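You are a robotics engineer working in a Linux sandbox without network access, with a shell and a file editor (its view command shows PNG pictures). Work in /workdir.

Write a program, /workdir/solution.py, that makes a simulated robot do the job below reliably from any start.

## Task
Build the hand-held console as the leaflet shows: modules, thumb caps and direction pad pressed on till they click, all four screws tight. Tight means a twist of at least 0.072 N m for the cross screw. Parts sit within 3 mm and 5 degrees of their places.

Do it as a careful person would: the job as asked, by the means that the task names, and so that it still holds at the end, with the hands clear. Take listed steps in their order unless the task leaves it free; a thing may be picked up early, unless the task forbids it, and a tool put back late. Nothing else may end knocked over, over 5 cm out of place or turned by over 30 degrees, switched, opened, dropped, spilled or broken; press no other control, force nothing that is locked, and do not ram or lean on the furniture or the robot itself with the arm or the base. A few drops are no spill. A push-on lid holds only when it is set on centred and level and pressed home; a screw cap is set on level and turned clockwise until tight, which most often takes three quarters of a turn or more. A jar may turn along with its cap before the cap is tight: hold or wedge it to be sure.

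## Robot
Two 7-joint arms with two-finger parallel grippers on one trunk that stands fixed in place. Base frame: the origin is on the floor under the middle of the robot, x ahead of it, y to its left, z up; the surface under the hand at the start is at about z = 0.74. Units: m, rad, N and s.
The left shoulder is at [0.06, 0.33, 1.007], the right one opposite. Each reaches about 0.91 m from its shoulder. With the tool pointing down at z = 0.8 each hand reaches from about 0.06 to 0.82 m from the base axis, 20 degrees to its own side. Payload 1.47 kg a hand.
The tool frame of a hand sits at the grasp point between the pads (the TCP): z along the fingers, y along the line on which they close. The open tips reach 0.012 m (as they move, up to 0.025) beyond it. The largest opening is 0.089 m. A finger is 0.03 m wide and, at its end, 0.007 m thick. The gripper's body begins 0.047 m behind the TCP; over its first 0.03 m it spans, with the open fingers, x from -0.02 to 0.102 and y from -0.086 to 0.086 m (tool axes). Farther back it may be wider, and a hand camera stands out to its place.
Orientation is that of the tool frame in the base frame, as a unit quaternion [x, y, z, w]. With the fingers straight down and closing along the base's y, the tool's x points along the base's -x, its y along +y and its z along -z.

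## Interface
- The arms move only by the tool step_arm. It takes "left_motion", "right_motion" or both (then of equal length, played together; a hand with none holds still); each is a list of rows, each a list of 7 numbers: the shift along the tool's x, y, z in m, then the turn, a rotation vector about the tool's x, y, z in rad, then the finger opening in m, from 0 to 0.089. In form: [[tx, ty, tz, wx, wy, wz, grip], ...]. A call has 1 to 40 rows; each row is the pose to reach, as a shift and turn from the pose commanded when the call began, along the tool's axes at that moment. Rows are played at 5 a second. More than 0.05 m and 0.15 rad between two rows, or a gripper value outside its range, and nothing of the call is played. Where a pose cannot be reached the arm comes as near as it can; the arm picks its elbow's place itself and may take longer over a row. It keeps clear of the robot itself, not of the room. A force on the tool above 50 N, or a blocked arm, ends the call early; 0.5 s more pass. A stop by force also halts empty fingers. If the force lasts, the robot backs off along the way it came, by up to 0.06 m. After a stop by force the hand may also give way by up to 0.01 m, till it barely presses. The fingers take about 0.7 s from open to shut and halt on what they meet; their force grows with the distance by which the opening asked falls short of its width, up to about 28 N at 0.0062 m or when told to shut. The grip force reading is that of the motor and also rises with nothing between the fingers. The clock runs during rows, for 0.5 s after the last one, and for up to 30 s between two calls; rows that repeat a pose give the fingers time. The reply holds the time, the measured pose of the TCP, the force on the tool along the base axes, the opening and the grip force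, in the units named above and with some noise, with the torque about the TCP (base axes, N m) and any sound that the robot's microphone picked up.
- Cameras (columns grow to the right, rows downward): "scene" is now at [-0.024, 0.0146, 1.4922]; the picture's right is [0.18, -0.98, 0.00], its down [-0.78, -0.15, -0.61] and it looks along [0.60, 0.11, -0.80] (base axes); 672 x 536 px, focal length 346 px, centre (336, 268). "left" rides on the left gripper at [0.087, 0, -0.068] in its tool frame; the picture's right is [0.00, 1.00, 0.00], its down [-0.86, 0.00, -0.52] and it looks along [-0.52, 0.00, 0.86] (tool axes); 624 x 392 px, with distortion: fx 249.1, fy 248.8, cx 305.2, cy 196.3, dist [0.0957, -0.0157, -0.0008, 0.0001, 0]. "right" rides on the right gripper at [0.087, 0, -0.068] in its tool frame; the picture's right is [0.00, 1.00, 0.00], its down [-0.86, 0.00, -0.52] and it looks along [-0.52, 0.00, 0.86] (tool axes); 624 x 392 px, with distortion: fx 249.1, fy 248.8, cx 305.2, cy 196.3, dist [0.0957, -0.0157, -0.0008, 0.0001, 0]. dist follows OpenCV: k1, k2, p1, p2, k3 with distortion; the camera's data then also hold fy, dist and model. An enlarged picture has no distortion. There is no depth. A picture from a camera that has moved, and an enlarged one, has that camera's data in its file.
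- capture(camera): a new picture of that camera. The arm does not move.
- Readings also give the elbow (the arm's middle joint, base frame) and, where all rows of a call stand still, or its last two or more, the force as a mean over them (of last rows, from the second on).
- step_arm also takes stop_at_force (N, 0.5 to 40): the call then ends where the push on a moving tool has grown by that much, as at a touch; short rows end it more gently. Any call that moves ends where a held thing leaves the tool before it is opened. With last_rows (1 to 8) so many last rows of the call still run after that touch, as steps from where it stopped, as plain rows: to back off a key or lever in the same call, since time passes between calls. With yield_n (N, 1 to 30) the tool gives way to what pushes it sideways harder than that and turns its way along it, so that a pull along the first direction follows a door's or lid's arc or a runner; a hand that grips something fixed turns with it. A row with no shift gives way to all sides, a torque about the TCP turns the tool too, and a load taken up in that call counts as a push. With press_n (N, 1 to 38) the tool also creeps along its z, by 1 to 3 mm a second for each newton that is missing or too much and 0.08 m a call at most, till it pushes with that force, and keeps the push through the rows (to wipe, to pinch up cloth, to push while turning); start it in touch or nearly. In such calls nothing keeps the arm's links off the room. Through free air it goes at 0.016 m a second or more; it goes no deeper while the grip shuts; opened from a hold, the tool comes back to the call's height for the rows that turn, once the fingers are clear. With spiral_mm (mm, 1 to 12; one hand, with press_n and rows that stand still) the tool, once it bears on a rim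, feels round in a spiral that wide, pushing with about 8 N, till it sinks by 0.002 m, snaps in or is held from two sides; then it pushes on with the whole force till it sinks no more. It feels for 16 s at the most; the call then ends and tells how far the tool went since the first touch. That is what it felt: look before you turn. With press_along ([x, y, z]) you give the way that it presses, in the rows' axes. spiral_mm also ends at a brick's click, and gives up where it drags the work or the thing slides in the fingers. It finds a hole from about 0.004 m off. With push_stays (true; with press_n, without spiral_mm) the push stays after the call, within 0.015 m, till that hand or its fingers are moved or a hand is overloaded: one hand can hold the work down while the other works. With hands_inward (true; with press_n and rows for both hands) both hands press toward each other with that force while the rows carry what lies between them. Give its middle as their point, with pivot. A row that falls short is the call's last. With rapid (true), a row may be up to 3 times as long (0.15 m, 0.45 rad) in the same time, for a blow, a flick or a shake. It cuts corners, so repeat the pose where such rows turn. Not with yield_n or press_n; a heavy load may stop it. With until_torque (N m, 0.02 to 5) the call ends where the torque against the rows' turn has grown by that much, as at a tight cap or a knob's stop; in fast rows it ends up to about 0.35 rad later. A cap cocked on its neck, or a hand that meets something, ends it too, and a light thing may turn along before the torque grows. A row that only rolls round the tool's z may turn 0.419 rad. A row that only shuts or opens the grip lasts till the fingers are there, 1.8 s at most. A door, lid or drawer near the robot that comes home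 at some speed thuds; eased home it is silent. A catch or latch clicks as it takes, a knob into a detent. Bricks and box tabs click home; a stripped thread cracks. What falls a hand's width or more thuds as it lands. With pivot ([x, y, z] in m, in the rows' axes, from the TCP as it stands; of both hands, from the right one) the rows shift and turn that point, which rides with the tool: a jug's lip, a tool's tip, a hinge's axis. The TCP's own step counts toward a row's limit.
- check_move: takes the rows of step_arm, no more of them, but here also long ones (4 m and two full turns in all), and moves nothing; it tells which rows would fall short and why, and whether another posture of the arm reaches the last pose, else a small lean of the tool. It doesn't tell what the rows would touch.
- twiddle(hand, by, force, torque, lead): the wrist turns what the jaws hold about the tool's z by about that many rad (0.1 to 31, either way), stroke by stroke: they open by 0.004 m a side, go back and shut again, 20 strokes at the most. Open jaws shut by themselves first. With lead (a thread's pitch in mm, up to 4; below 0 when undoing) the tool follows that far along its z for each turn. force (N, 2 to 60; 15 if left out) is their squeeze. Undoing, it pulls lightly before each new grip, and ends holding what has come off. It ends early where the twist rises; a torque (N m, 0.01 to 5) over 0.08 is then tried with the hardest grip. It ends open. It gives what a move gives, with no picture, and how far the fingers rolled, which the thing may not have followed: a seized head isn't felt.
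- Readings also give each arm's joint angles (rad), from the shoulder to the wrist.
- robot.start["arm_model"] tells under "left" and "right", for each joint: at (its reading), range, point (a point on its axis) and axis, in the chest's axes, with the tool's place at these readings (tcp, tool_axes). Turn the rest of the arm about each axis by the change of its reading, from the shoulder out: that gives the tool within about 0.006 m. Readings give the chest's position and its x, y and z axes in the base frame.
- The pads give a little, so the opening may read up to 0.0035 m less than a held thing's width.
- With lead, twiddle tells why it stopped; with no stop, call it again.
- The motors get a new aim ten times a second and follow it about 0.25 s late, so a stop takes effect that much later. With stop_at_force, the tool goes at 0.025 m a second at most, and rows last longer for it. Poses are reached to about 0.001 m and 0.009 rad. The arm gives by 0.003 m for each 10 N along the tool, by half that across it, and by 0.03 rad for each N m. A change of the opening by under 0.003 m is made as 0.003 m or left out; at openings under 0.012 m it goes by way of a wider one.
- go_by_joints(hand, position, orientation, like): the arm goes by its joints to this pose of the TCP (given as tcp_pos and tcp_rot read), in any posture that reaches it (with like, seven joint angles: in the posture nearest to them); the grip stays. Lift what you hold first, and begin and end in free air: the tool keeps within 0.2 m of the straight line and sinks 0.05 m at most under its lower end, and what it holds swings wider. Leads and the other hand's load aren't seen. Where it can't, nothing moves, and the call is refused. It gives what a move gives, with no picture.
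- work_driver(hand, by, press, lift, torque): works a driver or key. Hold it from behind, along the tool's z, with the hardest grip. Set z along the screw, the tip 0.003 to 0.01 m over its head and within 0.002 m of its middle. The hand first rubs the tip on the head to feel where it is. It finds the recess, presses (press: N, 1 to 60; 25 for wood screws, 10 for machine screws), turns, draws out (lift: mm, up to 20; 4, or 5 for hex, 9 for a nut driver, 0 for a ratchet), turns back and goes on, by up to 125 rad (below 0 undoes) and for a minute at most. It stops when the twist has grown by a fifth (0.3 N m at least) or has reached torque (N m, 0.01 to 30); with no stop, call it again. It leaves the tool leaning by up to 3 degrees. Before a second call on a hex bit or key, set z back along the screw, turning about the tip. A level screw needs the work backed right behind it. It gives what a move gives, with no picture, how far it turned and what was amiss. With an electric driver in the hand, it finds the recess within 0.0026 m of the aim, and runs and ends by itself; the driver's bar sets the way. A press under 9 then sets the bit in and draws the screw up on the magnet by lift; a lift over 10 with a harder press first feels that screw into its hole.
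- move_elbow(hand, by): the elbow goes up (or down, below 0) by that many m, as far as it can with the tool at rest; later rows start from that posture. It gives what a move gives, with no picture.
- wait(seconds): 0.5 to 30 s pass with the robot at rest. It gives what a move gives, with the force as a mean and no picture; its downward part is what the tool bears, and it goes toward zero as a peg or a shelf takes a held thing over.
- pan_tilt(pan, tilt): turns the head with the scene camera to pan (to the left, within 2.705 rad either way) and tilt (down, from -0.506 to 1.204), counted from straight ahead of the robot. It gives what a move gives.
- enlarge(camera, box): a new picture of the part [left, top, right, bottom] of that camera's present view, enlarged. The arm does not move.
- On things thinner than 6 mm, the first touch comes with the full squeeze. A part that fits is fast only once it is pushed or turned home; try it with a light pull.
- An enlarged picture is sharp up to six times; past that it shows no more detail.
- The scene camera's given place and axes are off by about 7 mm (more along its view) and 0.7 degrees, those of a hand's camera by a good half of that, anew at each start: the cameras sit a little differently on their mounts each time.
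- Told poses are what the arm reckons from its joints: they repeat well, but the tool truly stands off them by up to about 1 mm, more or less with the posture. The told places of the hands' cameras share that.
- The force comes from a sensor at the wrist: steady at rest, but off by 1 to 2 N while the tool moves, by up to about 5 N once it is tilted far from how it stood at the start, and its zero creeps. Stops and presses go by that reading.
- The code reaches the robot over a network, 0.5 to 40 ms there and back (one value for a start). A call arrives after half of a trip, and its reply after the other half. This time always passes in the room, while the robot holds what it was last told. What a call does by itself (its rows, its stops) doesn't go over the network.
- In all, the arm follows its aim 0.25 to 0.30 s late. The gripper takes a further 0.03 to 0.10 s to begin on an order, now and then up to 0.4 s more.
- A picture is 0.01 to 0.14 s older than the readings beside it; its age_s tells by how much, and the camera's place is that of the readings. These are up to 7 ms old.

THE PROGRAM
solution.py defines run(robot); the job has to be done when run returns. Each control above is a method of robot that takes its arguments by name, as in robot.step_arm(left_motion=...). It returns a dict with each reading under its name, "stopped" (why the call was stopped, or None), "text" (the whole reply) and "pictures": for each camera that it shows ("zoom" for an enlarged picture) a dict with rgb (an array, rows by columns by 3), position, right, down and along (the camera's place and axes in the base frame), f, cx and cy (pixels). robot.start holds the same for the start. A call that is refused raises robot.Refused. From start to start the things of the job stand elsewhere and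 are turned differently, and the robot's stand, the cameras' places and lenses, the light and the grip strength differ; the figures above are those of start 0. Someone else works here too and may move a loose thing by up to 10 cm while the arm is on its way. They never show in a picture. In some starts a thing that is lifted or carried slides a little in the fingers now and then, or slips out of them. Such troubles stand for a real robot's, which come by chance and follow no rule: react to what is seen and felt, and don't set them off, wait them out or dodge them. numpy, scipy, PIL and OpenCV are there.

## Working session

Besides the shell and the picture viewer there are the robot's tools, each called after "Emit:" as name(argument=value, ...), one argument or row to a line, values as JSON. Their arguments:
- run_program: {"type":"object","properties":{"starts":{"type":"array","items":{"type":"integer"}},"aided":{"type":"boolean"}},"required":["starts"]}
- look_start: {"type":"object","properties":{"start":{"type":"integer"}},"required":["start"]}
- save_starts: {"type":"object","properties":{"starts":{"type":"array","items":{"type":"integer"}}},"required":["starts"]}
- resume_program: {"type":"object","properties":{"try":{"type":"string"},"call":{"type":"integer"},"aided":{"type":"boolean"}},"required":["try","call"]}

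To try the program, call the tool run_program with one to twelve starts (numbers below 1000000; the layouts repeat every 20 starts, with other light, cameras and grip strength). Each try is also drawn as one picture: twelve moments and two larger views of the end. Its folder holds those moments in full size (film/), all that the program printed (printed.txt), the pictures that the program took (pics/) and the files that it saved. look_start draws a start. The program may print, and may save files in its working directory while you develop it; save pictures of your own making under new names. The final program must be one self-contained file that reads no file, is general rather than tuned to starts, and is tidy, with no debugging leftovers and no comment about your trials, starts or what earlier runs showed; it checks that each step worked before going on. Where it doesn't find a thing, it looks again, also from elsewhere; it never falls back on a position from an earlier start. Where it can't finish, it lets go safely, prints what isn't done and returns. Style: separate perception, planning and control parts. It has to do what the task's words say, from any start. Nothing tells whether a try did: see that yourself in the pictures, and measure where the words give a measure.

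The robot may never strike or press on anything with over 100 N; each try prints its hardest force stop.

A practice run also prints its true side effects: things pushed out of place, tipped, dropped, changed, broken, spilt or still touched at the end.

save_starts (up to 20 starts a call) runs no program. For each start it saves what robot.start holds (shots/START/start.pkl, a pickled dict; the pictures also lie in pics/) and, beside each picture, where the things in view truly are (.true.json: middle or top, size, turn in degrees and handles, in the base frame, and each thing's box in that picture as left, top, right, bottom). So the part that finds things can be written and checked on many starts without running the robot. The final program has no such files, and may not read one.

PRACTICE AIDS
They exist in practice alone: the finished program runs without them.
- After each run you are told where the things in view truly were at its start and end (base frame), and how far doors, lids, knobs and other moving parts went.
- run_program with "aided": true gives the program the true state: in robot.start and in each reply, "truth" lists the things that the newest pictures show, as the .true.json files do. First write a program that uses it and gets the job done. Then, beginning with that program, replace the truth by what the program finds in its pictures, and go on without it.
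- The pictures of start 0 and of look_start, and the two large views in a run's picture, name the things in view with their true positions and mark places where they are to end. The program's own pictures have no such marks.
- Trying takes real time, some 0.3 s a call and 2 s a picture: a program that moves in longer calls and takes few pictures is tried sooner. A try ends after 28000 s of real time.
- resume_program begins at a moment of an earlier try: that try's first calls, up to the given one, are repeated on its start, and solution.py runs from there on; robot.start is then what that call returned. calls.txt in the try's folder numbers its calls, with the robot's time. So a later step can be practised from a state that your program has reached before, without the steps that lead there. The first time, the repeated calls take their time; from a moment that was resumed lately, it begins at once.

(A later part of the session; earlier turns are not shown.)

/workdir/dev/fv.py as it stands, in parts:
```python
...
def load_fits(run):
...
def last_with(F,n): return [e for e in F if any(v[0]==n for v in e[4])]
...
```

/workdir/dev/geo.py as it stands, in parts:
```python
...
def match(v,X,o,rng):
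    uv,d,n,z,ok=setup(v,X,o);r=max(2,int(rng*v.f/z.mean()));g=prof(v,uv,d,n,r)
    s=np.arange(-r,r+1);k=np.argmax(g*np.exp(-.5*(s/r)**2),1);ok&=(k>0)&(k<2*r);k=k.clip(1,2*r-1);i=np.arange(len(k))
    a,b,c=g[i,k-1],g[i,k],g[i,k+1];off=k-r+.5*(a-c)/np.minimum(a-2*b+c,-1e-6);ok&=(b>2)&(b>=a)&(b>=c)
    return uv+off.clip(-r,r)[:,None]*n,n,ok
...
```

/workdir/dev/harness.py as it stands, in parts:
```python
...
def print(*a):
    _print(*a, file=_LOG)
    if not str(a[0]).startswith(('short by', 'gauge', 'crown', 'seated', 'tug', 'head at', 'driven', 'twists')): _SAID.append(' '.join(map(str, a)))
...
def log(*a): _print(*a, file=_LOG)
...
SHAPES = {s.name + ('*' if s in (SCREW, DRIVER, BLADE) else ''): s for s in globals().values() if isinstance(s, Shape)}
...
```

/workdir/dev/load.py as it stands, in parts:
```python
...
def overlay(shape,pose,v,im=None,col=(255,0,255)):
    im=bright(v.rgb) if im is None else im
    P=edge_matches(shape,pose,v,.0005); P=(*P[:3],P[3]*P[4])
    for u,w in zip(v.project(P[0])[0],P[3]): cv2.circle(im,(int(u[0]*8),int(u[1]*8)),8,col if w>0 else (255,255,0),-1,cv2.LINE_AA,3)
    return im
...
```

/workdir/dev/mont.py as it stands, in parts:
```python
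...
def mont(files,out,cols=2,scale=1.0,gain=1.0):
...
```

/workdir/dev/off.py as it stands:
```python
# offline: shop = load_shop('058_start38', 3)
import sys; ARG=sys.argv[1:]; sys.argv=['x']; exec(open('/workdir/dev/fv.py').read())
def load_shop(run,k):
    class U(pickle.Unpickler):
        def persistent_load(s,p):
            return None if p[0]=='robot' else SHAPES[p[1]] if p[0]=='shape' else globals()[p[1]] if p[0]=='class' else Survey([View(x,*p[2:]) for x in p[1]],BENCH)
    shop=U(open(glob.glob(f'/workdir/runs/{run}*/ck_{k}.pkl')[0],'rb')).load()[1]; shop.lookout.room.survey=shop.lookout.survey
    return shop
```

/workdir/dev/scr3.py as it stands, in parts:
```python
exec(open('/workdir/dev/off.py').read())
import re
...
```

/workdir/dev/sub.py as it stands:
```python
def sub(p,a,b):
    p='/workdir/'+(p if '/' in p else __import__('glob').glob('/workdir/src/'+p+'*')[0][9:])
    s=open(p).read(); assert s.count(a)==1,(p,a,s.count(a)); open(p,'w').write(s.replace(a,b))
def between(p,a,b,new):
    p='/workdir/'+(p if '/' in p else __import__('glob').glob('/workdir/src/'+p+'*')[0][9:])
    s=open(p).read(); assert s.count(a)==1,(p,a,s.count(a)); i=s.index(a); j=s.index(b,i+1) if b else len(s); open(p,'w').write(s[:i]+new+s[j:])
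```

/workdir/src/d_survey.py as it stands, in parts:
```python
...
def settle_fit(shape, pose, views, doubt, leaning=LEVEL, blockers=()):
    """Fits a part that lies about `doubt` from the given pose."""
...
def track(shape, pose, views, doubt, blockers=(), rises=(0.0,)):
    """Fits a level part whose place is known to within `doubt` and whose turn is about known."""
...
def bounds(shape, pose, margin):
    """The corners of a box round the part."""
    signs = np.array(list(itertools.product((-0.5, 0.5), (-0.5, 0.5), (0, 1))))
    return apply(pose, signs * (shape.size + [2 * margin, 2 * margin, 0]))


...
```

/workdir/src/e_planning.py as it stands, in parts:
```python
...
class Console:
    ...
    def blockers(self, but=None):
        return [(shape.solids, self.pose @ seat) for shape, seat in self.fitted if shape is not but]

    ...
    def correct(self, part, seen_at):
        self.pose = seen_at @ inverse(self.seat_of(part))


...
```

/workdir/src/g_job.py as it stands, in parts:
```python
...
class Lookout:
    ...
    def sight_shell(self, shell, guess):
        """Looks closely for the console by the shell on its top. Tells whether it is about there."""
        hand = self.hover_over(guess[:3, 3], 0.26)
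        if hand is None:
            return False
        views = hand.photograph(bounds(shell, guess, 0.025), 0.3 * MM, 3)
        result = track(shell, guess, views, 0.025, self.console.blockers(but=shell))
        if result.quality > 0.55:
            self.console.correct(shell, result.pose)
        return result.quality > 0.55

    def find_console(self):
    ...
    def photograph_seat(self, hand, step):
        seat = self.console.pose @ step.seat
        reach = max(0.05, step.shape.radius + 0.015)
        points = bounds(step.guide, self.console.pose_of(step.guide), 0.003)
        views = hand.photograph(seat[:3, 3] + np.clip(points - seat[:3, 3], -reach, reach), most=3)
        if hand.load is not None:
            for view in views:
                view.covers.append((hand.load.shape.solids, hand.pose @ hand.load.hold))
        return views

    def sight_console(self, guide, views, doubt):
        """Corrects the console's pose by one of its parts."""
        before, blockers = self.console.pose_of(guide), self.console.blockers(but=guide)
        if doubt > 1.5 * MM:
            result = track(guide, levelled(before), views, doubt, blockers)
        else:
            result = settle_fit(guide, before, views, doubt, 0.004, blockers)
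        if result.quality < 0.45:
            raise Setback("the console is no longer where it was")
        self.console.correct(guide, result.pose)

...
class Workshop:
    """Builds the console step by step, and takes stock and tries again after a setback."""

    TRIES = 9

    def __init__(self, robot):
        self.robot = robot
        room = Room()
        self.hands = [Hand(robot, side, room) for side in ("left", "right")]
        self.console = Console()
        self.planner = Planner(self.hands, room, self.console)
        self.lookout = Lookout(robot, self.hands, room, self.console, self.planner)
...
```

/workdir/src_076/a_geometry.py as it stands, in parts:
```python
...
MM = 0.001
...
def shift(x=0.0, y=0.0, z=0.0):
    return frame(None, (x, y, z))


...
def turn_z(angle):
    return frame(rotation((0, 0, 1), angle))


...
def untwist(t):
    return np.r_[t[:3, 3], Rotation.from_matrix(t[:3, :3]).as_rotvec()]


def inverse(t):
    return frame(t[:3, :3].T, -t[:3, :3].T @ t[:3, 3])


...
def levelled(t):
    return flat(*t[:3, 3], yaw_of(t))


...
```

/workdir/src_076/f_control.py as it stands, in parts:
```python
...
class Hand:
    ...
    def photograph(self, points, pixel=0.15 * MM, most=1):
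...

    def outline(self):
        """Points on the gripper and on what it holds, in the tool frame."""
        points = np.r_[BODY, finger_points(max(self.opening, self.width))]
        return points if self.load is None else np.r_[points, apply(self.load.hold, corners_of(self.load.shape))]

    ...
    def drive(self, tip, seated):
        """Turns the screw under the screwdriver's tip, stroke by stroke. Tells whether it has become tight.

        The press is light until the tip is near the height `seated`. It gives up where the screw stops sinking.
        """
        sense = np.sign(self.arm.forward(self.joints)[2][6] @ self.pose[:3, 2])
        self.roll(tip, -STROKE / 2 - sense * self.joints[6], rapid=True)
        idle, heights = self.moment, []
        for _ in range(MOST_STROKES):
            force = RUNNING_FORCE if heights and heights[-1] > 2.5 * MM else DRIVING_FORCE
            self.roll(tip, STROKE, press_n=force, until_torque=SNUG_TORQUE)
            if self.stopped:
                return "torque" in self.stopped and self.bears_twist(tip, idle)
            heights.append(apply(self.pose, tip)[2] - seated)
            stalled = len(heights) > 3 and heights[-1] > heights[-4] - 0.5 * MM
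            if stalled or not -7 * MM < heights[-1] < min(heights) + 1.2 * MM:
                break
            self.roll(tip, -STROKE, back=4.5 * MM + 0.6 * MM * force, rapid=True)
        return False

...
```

View /workdir/pics/m.png

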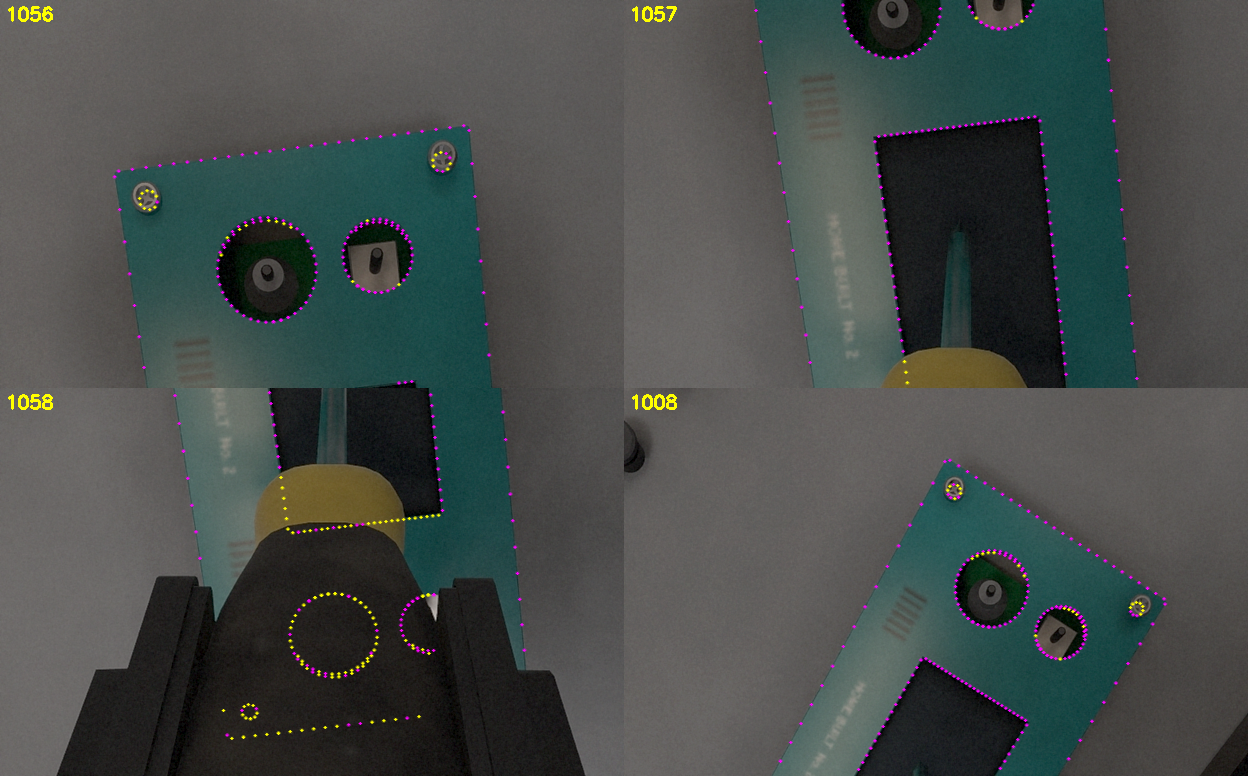

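```bash
cd /workdir && cat > /tmp/e2.py <<'E'
exec(open('dev/sub.py').read())
sub('f_','''    def outline(self):
''','''    def photograph_beyond(self, points, pixel=0.15 * MM):
        """Pictures of what lies beyond the held part, and may be partly hidden by it."""
        views = self.photograph(points, pixel, 3)
        if self.load is not None:
            for view in views:
                view.covers.append((self.load.shape.solids, self.pose @ self.load.hold))
        return views

    def outline(self):
''')
sub('f_','not -7 * MM < heights[-1]','not -3 * MM < heights[-1]')
sub('g_','''        views = hand.photograph(seat[:3, 3] + np.clip(points - seat[:3, 3], -reach, reach), most=3)
        if hand.load is not None:
            for view in views:
                view.covers.append((hand.load.shape.solids, hand.pose @ hand.load.hold))
        return views
''','''        return hand.photograph_beyond(seat[:3, 3] + np.clip(points - seat[:3, 3], -reach, reach))
''')
sub('g_','''        views = hand.photograph(bounds(shell, guess, 0.025), 0.3 * MM, 3)
        result = track(shell, guess, views, 0.025, self.console.blockers(but=shell))
        if result.quality > 0.55:
            self.console.correct(shell, result.pose)
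        return result.quality > 0.55
''','''        views = hand.photograph_beyond(bounds(shell, guess, 0.025), 0.3 * MM)
        result = track(shell, guess, views, 0.025, self.console.blockers(but=shell))
        if result.quality > 0.5:
            self.console.correct(shell, result.pose)
        return result.quality > 0.5
''')
sub('g_','''        if doubt > 1.5 * MM:
            result = track(guide, levelled(before), views, doubt, blockers)
        else:
            result = settle_fit(guide, before, views, doubt, 0.004, blockers)
        if result.quality < 0.45:
''','''        if doubt > 1.5 * MM:
            result, enough = track(guide, levelled(before), views, doubt, blockers), 0.42
        else:
            result, enough = settle_fit(guide, before, views, doubt, 0.004, blockers), 0.33
        if result.quality < enough:
''')
sub('g_','TRIES = 9','TRIES = 12')
E
python3 /tmp/e2.py; cat > /tmp/t6.py <<'E'
exec(open('/workdir/dev/off.py').read())
ims=[]
for run,ns in (('076_start130',(436,442,443)),('076_start134',(1269,1274,1275))):
    F,views=load_fits(run)
    for n in ns:
        e=last_with(F,n)[-1]; v=[v for v in views(e) if v.n==n][0]
        im=overlay(SHAPES[e[1]],e[2],v,None,(255,0,255)); cv2.putText(im,f'{run} {n}',(5,20),0,.6,(255,255,0),2); ims.append(im)
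mont(ims,'/workdir/pics/m.png',3,.8)
E
python3 /tmp/t6.py
```

```text
(no output)
```

View /workdir/pics/m.png

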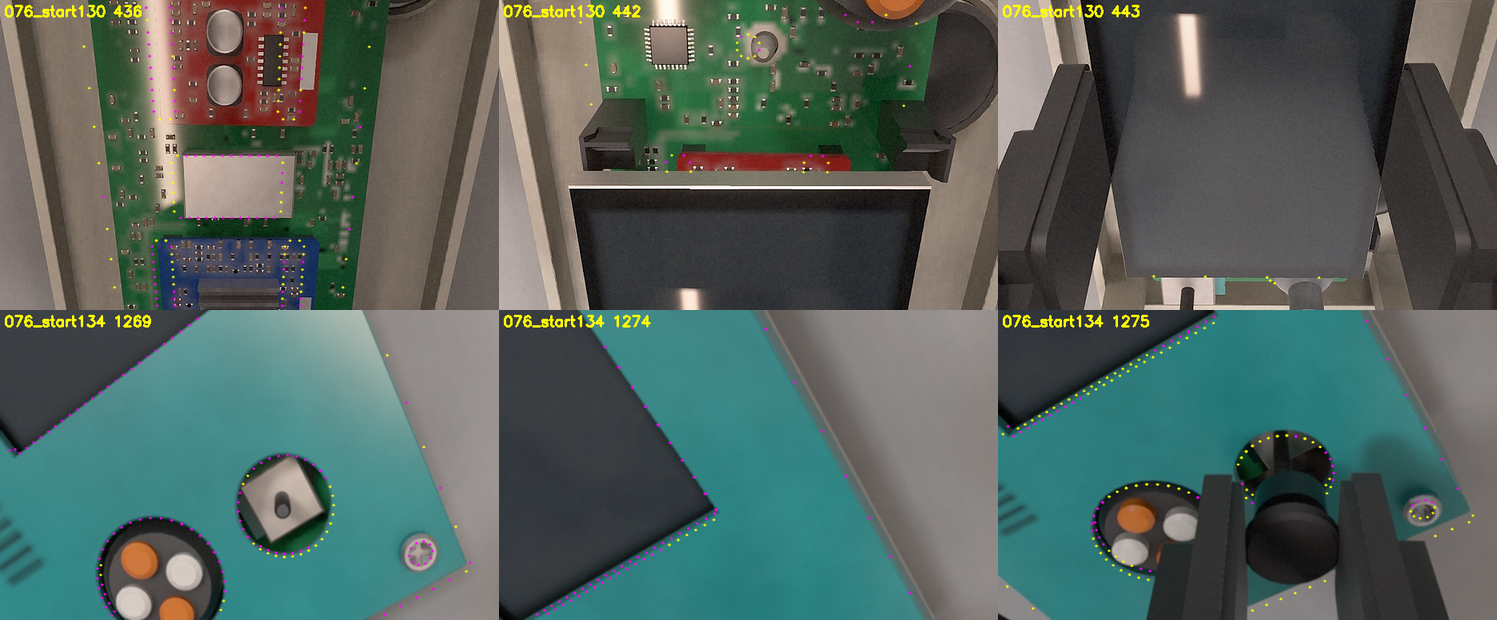

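```bash
cd /workdir && cat > /tmp/e3.py <<'E'
exec(open('dev/sub.py').read())
sub('g_','''            result, enough = track(guide, levelled(before), views, doubt, blockers), 0.42
        else:
            result, enough = settle_fit(guide, before, views, doubt, 0.004, blockers), 0.33
        if result.quality < enough:
''','''            result = track(guide, levelled(before), views, doubt, blockers)
        else:
            result = settle_fit(guide, before, views, doubt, 0.004, blockers)
        if result.quality < 0.45:
''')
E
python3 /tmp/e3.py; sed -n 192,214p src/d_survey.py; cat > /tmp/t7.py <<'E'
exec(open('/workdir/dev/off.py').read())
for run,n,k in (('076_start130',436,6),('076_start134',1269,19)):
    F,views=load_fits(run); shop=load_shop(run,k)
    e=last_with(F,n)[0]; V=views(e); sh=SHAPES[e[1]]; bl=shop.console.blockers(but=sh)
    print(run,e[0],[v.n for v in V])
    def show(t,r): print('  ',t,'q%.2f s%.0f'%(r.quality,r.support),np.round(untwist(inverse(e[3])@r.pose)*1e3,1))
    show('track',track(sh,e[3],V,.006,bl))
    for d in (.5,1,2,3): show('settle %.1f'%d,settle_fit(sh,e[3],V,d*MM,blockers=bl))
    best=[]
    for x in (-3,0,3):
        for y in (-3,0,3):
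            for a in (-.02,0,.02):
                best.append(settle_fit(sh,e[3]@shift(x*MM,y*MM)@turn_z(a),V,2*MM,blockers=bl))
    for r in sorted(best,key=lambda r:-r.quality)[:3]: show('grid',r)
E
python3 /tmp/t7.py; grep -n "track main board\|seated_fit" runs/076_start130/log.txt | sed -n 3,9p | sed 's/  */ /g' | cut -c1-170;  grep -n "track front\|seated_fit" runs/076_start134/log.txt | tail -8 | sed 's/  */ /g' | cut -c1-170
```

```text
    spread = [rise, 2 * doubt, 2 * doubt, min(swing, 0.2), leaning, 1e-4]
    result = max((fit(shape.body, pose @ shift(x * MM, y * MM) @ shape.own, views, spread, reaches, blockers)
                  for x, y in ((0, 0), (0.5, 0), (-0.5, 0), (0, 0.5), (0, -0.5))), key=lambda r: r.quality)
    if leaning > 0.05 or tilt_of(pose) > TILTED:
        result.pose = result.pose @ inverse(shape.own)
    else:
        middle, axis = result.pose[:3, 3], result.pose[:3, 2]
        result.pose = flat(middle[0], middle[1], middle[2] - shape.own[2, 3], np.arctan2(axis[1], axis[0]))
    result.quality /= STEEL_CLARITY if shape is LYING_SCREW else 1
    return result


def track(shape, pose, views, doubt, blockers=(), rises=(0.0,)):
    """Fits a level part whose place is known to within `doubt` and whose turn is about known."""
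    step = max(0.4 * MM, doubt / 12)
    swing = 0 if shape.period == 0 else min(0.3, doubt / shape.radius)
    yaws = yaw_of(pose) + np.linspace(-swing, swing, 2 * int(swing * shape.radius / (2 * step)) + 1)
    found = [entry for rise in rises
             for entry in search(shape, views, pose[:2, 3] - doubt, pose[:2, 3] + doubt, pose[2, 3] + rise, step, yaws, 2)]
    starts = [pose] + [start for _, start in sorted(found, key=lambda entry: -entry[0])[:3]]
    fits = [settle_fit(shape, start, views, 2 * step, blockers=blockers) for start in starts]
    return max(fits, key=lambda result: result.quality)

076_start130 track [436, 437]
   track q0.58 s69 [-0.6  3.9  0.1 -2.9 -4.   8. ]
   settle 0.5 q0.27 s30 [ 0.1  0.5 -0.1 -2.9  1.2 -2.3]
   settle 1.0 q0.48 s57 [-0.8  0.4 -0.3  0.7  0.8 -1.5]
   settle 2.0 q0.45 s98 [-0.1  1.3  2.8 -9.3 -0.8 -0.2]
   settle 3.0 q0.52 s80 [ -0.4   1.5   1.4   4.    2.3 -22.3]
   grid q0.66 s80 [-0.9  2.5 -0.9 -5.7  3.6 -6.1]
   grid q0.66 s79 [-0.8  2.4 -0.2 -6.2  3.  -6.5]
   grid q0.64 s78 [-0.8  2.5 -0.4  0.2  2.4 -1.9]
076_start134 track [1269, 1270]
   track q0.60 s89 [-0.2  0.1 -0.4  6.2 -4.2 -1.5]
   settle 0.5 q0.60 s89 [-0.1 -0.  -0.4  3.7 -6.3 -0.8]
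   settle 1.0 q0.60 s89 [-0.2  0.1 -0.4  6.2 -4.2 -1.5]
   settle 2.0 q0.77 s120 [-0.8 -1.  -1.3  2.2 12.2  1.6]
   settle 3.0 q0.77 s119 [-0.8 -1.  -1.3  2.6 12.3  1.7]
   grid q0.78 s120 [-0.8 -1.  -1.3  4.  12.8  2. ]
   grid q0.78 s121 [-0.9 -1.  -1.3  2.3 12.6  1.4]
   grid q0.78 s121 [-0.8 -1.  -1.3  2.4 12.5  1.6]
310: seated_fit battery [259, 261] (311.3 18.2 742.1 yaw -90.1 tilt 1.3) q0.76 s144 moved [ 0.46 -0.26 -1.06 -15.23 -8.32 2.21]
329: track main board [269, 270] (416.8 118.2 739.8 yaw -75.6 tilt 0.1) q0.88 s503 moved [ 0.02 -0.2 -0.1 -0.58 -1.45 0.95]
363: seated_fit main board [302, 303, 305, 306] (308.1 19.3 752.9 yaw -90.4 tilt 0.2) q0.84 s1007 moved [-0.15 0.02 -0.12 1.05 -1.2 -4.42]
407: track main board [335, 336] (307.1 20.7 751.8 yaw -90.4 tilt 0.0) q0.93 s241 moved [-1.56 -0.97 -1.26 0.57 -0.27 -4. ]
428: track main board [355, 356, 358, 359] (306.3 19.7 752.0 yaw -90.3 tilt 0.6) q0.80 s281 moved [ 1.06 -0.96 0.16 -6. 7.74 4.25]
429: seated_fit amplifier module [355, 356, 358, 359] (306.1 -13.3 754.5 yaw -91.1 tilt 0.5) q0.99 s427 moved [ -0.17 -0.08 -0.03 -2.15 -12.61 -13.52]
465: track main board [381, 382] (306.3 19.3 751.6 yaw -90.2 tilt 0.2) q0.96 s201 moved [ 0.42 0.01 -0.41 -3. 2.33 2.85]
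1426: track front shell [1218, 1219] (334.1 37.9 755.5 yaw -101.6 tilt 0.6) q0.87 s199 moved [ 0.51 0.04 1.23 -10.73 1.46 -4.05]
1448: track front shell [1239, 1240, 1242, 1243] (334.1 38.1 755.6 yaw -101.6 tilt 0.1) q0.83 s243 moved [-0.18 -0.42 -0.67 -1.02 -0.02 -1.62]
1449: seated_fit thumb cap [1239, 1240, 1242, 1243] (374.3 117.2 778.9 yaw -101.6 tilt 0.5) q0.95 s118 moved [ 0.45 0.48 1.25 3.58 -7.65 0.01]
1490: track front shell [1269, 1270] (334.2 38.3 755.2 yaw -101.7 tilt 0.4) q0.60 s89 moved [-0.2 0.07 -0.4 6.2 -4.25 -1.5 ]
1516: track front shell [1298, 1299] (333.6 38.4 752.4 yaw -101.4 tilt 0.2) q0.77 s228 moved [ 0.05 -0.63 -2.8 1.98 -2.94 3.72]
1553: track front shell [1326, 1327] (333.9 38.6 754.3 yaw -101.5 tilt 0.3) q0.75 s127 moved [-0.27 0.31 1.87 3.59 -2.69 -1.36]
1574: track front shell [1346, 1347, 1349, 1350] (333.8 39.9 756.4 yaw -101.6 tilt 0.5) q0.80 s346 moved [-1.13 -0.45 0.87 -3.57 8.43 -1.68]
1575: seated_fit thumb cap [1346, 1347, 1349, 1350] (338.6 -49.0 778.4 yaw -101.6 tilt 0.1) q0.89 s118 moved [-0.09 -0.4 0.81 2.44 -8.22 -0.01]
```

```bash
cd /workdir && sed -n 178,191p src/d_survey.py; cat > /tmp/t8.py <<'E'
exec(open('/workdir/dev/off.py').read())
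import time,re
def track2(shape, pose, views, doubt, blockers=()):
    r=track(shape,pose,views,doubt,blockers)
    return max([r]+[settle_fit(shape,s,views,2.5*MM,blockers=blockers) for s in (pose,r.pose)],key=lambda r:r.quality)
def track3(shape, pose, views, doubt, blockers=()):
    r=track(shape,pose,views,doubt,blockers,(0,-2*MM,2*MM))
    return max([r]+[settle_fit(shape,s,views,2.5*MM,blockers=blockers) for s in (pose,r.pose)],key=lambda r:r.quality)
T=np.zeros(3)
for run in sorted(glob.glob('/workdir/runs/07[136]_start1*')):
    if run.endswith('133'): continue
    want=[];ctx='';task=0
    for l in open(run+'/log.txt'):
        if l.startswith('TASK'): task=int(l.split()[1])
        if l.startswith('> '):
            w=l.split()[1]
            if w in ('offer','hover','pick','lower','find_console','calibrate','inspect','recheck_seat'): ctx=w
        m=re.match(r'\s+track ([a-z ]*?) \[(\d+).* q(\d\.\d+)',l)
        if m and ctx in('offer','hover') and float(m.group(3))<.72: want.append((int(m.group(2)),task))
    if not want: continue
    run=os.path.basename(run); F,views=load_fits(run)
    for n,task in want[:3]:
        e=last_with(F,n)[0]; V=views(e); sh=SHAPES[e[1]]; shop=load_shop(run,task-1); bl=shop.console.blockers(but=sh); out=[]
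        for k,f in enumerate((track,track2,track3)):
            t=time.time(); r=f(sh,e[3],V,.006,bl); T[k]+=time.time()-t
            out.append('q%.2f %s'%(r.quality,np.round(untwist(inverse(e[3])@r.pose)[:3]*1e3,1)))
        print(run[-3:],task,sh.name[:5],' | '.join(out),flush=True)
print(T)
E
time python3 /tmp/t8.py
```

```text
    rocks = [shift(*shape.middle) @ turn(angle) @ shift(*-shape.middle) for turn in (turn_x, turn_y) for angle in (-0.2, 0.2)]
    return best_first(rated + ranked(result.pose @ rock for _, result in best_first(rated)[:2 * small] for rock in rocks))


def settle_fit(shape, pose, views, doubt, leaning=LEVEL, blockers=()):
    """Fits a part that lies about `doubt` from the given pose."""
    rise = 0.006 if leaning > 0.05 else 0.0012
    swing = 1e-4 if shape.period == 0 else 2 * doubt / shape.radius
    spread = [2 * doubt, 2 * doubt, rise, leaning, leaning, swing]
    pixel = min(np.linalg.norm(view.eye - pose[:3, 3]) / view.focal for view in views)
    last = max(0.4 * MM, 1.5 * pixel)
    reaches = np.geomspace(max(doubt, last) * (2 if leaning > 0.05 else 1), last, 6 if leaning > 0.05 else 4)
    if not isinstance(shape, Lying):
        return fit(shape, pose, views, spread, reaches, blockers)
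102 3 back  q0.67 [-0.5  0.4  0.6] | q0.67 [-0.5  0.4  0.6] | q0.82 [-0.4  1.2  2. ]
102 15 front q0.72 [-1.4  1.2 -1.7] | q0.72 [-1.3  1.3 -2. ] | q0.73 [-1.4  1.  -1.4]
102 15 front q0.49 [ 0.  -0.5 -0.3] | q0.50 [ 1.3 -0.4 -0.6] | q0.52 [ 1.4 -0.4 -0.8]
106 7 main  q0.66 [-2.  -0.8  1.2] | q0.80 [-2.1 -0.5  0.1] | q0.80 [-2.1 -0.5  0.1]
108 14 front q0.68 [1.8 0.  0.4] | q0.68 [1.8 0.  0.4] | q0.75 [ 1.4 -0.4  2.1]
108 14 front q0.73 [-0.2  0.4 -0.2] | q0.73 [-0.2  0.4 -0.2] | q0.75 [-0.5  0.1  1. ]
108 14 front q0.72 [-0.1 -0.1 -0.2] | q0.72 [-0.1 -0.1 -0.2] | q0.78 [-0.5 -0.5  1.3]
109 7 main  q0.62 [0.4 1.7 0.8] | q0.62 [0.4 1.7 0.8] | q0.66 [ 0.3  1.2 -1.8]
109 15 front q0.67 [-1.7  2.1 -1.7] | q0.69 [-1.3  1.8 -1. ] | q0.71 [-1.8  2.1 -2. ]
109 15 front q0.70 [ 0.4  0.3 -0.3] | q0.73 [ 0.4  0.7 -0.4] | q0.73 [ 0.4  0.7 -0.5]
110 7 main  q0.67 [-1.8 -0.7  1.3] | q0.67 [-1.8 -0.7  1.4] | q0.69 [-2.  -0.9  0.3]
111 7 main  q0.70 [-1.1  1.4 -0.1] | q0.70 [-1.1  1.4 -0.1] | q0.70 [-1.   1.7  1.1]
112 15 front q0.68 [-2.6  0.8 -1.2] | q0.69 [-2.5  1.1 -1.5] | q0.70 [-2.5  1.1 -1.5]
114 15 front q0.65 [-1.8 -0.5  1.7] | q0.75 [-1.6 -0.1  2.6] | q0.72 [-1.4 -0.   3. ]
114 15 front q0.75 [-0.  -0.1  0. ] | q0.75 [-0.  -0.1  0. ] | q0.79 [ 0.1 -0.   0.4]
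115 16 front q0.69 [ 3.7 -0.3 -1.6] | q0.69 [ 3.7 -0.3 -1.6] | q0.69 [ 3.7 -0.3 -1.6]
115 16 front q0.69 [-0.7 -0.1 -0. ] | q0.72 [-0.8 -0.3 -0.1] | q0.71 [-0.8 -0.3 -0.1]
115 16 front q0.72 [-0.1 -0.  -0.4] | q0.72 [-0.  -0.4 -0.6] | q0.73 [-0.2 -0.  -0.3]
117 8 back  q0.68 [ 0.2 -0.2  0.2] | q0.77 [ 0.4 -0.3  0.4] | q0.77 [ 0.4 -0.3  0.4]
120 15 front q0.75 [-0.1  0.2 -0.5] | q0.77 [-0.1 -0.  -0.7] | q0.79 [-0.1 -0.1 -0.8]
121 7 main  q0.62 [ 0.7  0.6 -0.5] | q0.63 [0.9 1.  1. ] | q0.63 [0.9 1.  1. ]
121 13 front q0.74 [ 0.  -0.3 -0.2] | q0.75 [ 0.  -0.2 -0.1] | q0.77 [-0.2 -0.3 -1.2]
122 7 main  q0.61 [-0.6  2.3  0.7] | q0.61 [-0.6  2.3  0.7] | q0.61 [-0.6  2.3  0.7]
122 15 front q0.70 [-0.2 -0.  -0.4] | q0.70 [-0.2 -0.  -0.4] | q0.71 [-0.3  0.3 -0.9]
123 16 front q0.74 [-0.  -0.3  0.3] | q0.75 [ 0.  -0.2  0.3] | q0.75 [ 0.  -0.2  0.3]
124 7 main  q0.68 [-0.1  2.1  1. ] | q0.69 [-0.2  2.4  0.8] | q0.69 [-0.2  2.4  0.8]
124 16 front q0.71 [0.3 0.5 1.3] | q0.73 [0.5 0.6 1.5] | q0.72 [0.2 0.6 1.6]
126 15 front q0.68 [-0.3  0.6  2.9] | q0.79 [-0.2  0.7  3.5] | q0.75 [-0.2  0.7  4.1]
128 14 front q0.70 [-0.6 -0.6  0.7] | q0.81 [-0.7 -0.8  1.5] | q0.81 [-0.7 -0.8  1.5]
128 14 front q0.70 [ 0.1 -0.7  0.3] | q0.70 [ 0.1 -0.7  0.3] | q0.81 [ 0.2 -0.4 -0.3]
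128 16 front q0.22 [ 3.6 -1.3 -1.3] | q0.22 [ 3.6 -1.3 -1.3] | q0.22 [ 3.6 -1.3 -1.3]
129 15 front q0.67 [ 0.3  0.7 -2.4] | q0.69 [ 0.3  0.8 -2.8] | q0.69 [ 0.3  0.8 -2.8]
130 7 main  q0.58 [-0.6  3.9  0.1] | q0.58 [-0.6  3.9  0.1] | q0.58 [-0.6  3.9  0.1]
130 7 main  q0.48 [-0.6 -1.6 -0.3] | q0.55 [-0.4 -1.3 -1.1] | q0.55 [-0.4 -1.3 -1.1]
130 15 front q0.74 [-1.4 -0.3  0.9] | q0.74 [-1.4 -0.3  0.9] | q0.74 [-1.4 -0.3  0.9]
131 7 main  q0.66 [0.7 2.3 0.7] | q0.66 [0.7 2.3 0.7] | q0.68 [0.7 2.4 0.7]
134 4 back  q0.66 [-0.5 -0.5 -1.2] | q0.83 [-0.3 -0.6 -2.1] | q0.82 [-0.3 -0.6 -2.2]
134 15 front q0.69 [-0.4  1.1  2.2] | q0.76 [-0.4  1.1  2.3] | q0.76 [-0.4  1.1  2.3]
134 15 front q0.64 [-0.4  0.  -0.5] | q0.64 [-0.5 -0.  -0.5] | q0.69 [-0.6 -0.3 -1. ]
135 16 front q0.67 [ 4.4 -1.7 -1.7] | q0.69 [ 4.4 -2.1 -2.1] | q0.69 [ 4.4 -2.1 -2.1]
135 16 front q0.65 [ 0.   0.2 -0.3] | q0.66 [-0.  -0.1 -0.4] | q0.66 [-0.6  0.6  2.6]
135 16 front q0.69 [-0.9 -0.1 -0.3] | q0.70 [-0.9 -0.5 -0.5] | q0.71 [-1.1  0.2  0. ]
[12.76 16.35 38.4 ]
real	2m5.270s
user	2m7.658s
sys	0m2.456s
```

```bash
cd /workdir && cat > /tmp/e4.py <<'E'
exec(open('dev/sub.py').read())
sub('g_','''            result = track(guide, levelled(before), views, doubt, blockers)
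        else:
''','''            first = track(guide, levelled(before), views, doubt, blockers)
            result = max(first, settle_fit(guide, first.pose, views, 2.5 * MM, blockers=blockers), key=lambda r: r.quality)
        else:
''')
E
python3 /tmp/e4.py; ./mk m1; python3 -m pyflakes solution.py 2>&1 | head; rm -rf src_078; cp -r src src_078; df -h /workdir | tail -1
```

```text
python3.13: No module named pyflakes
/dev/vda        252G   29G   53G  35% /
```

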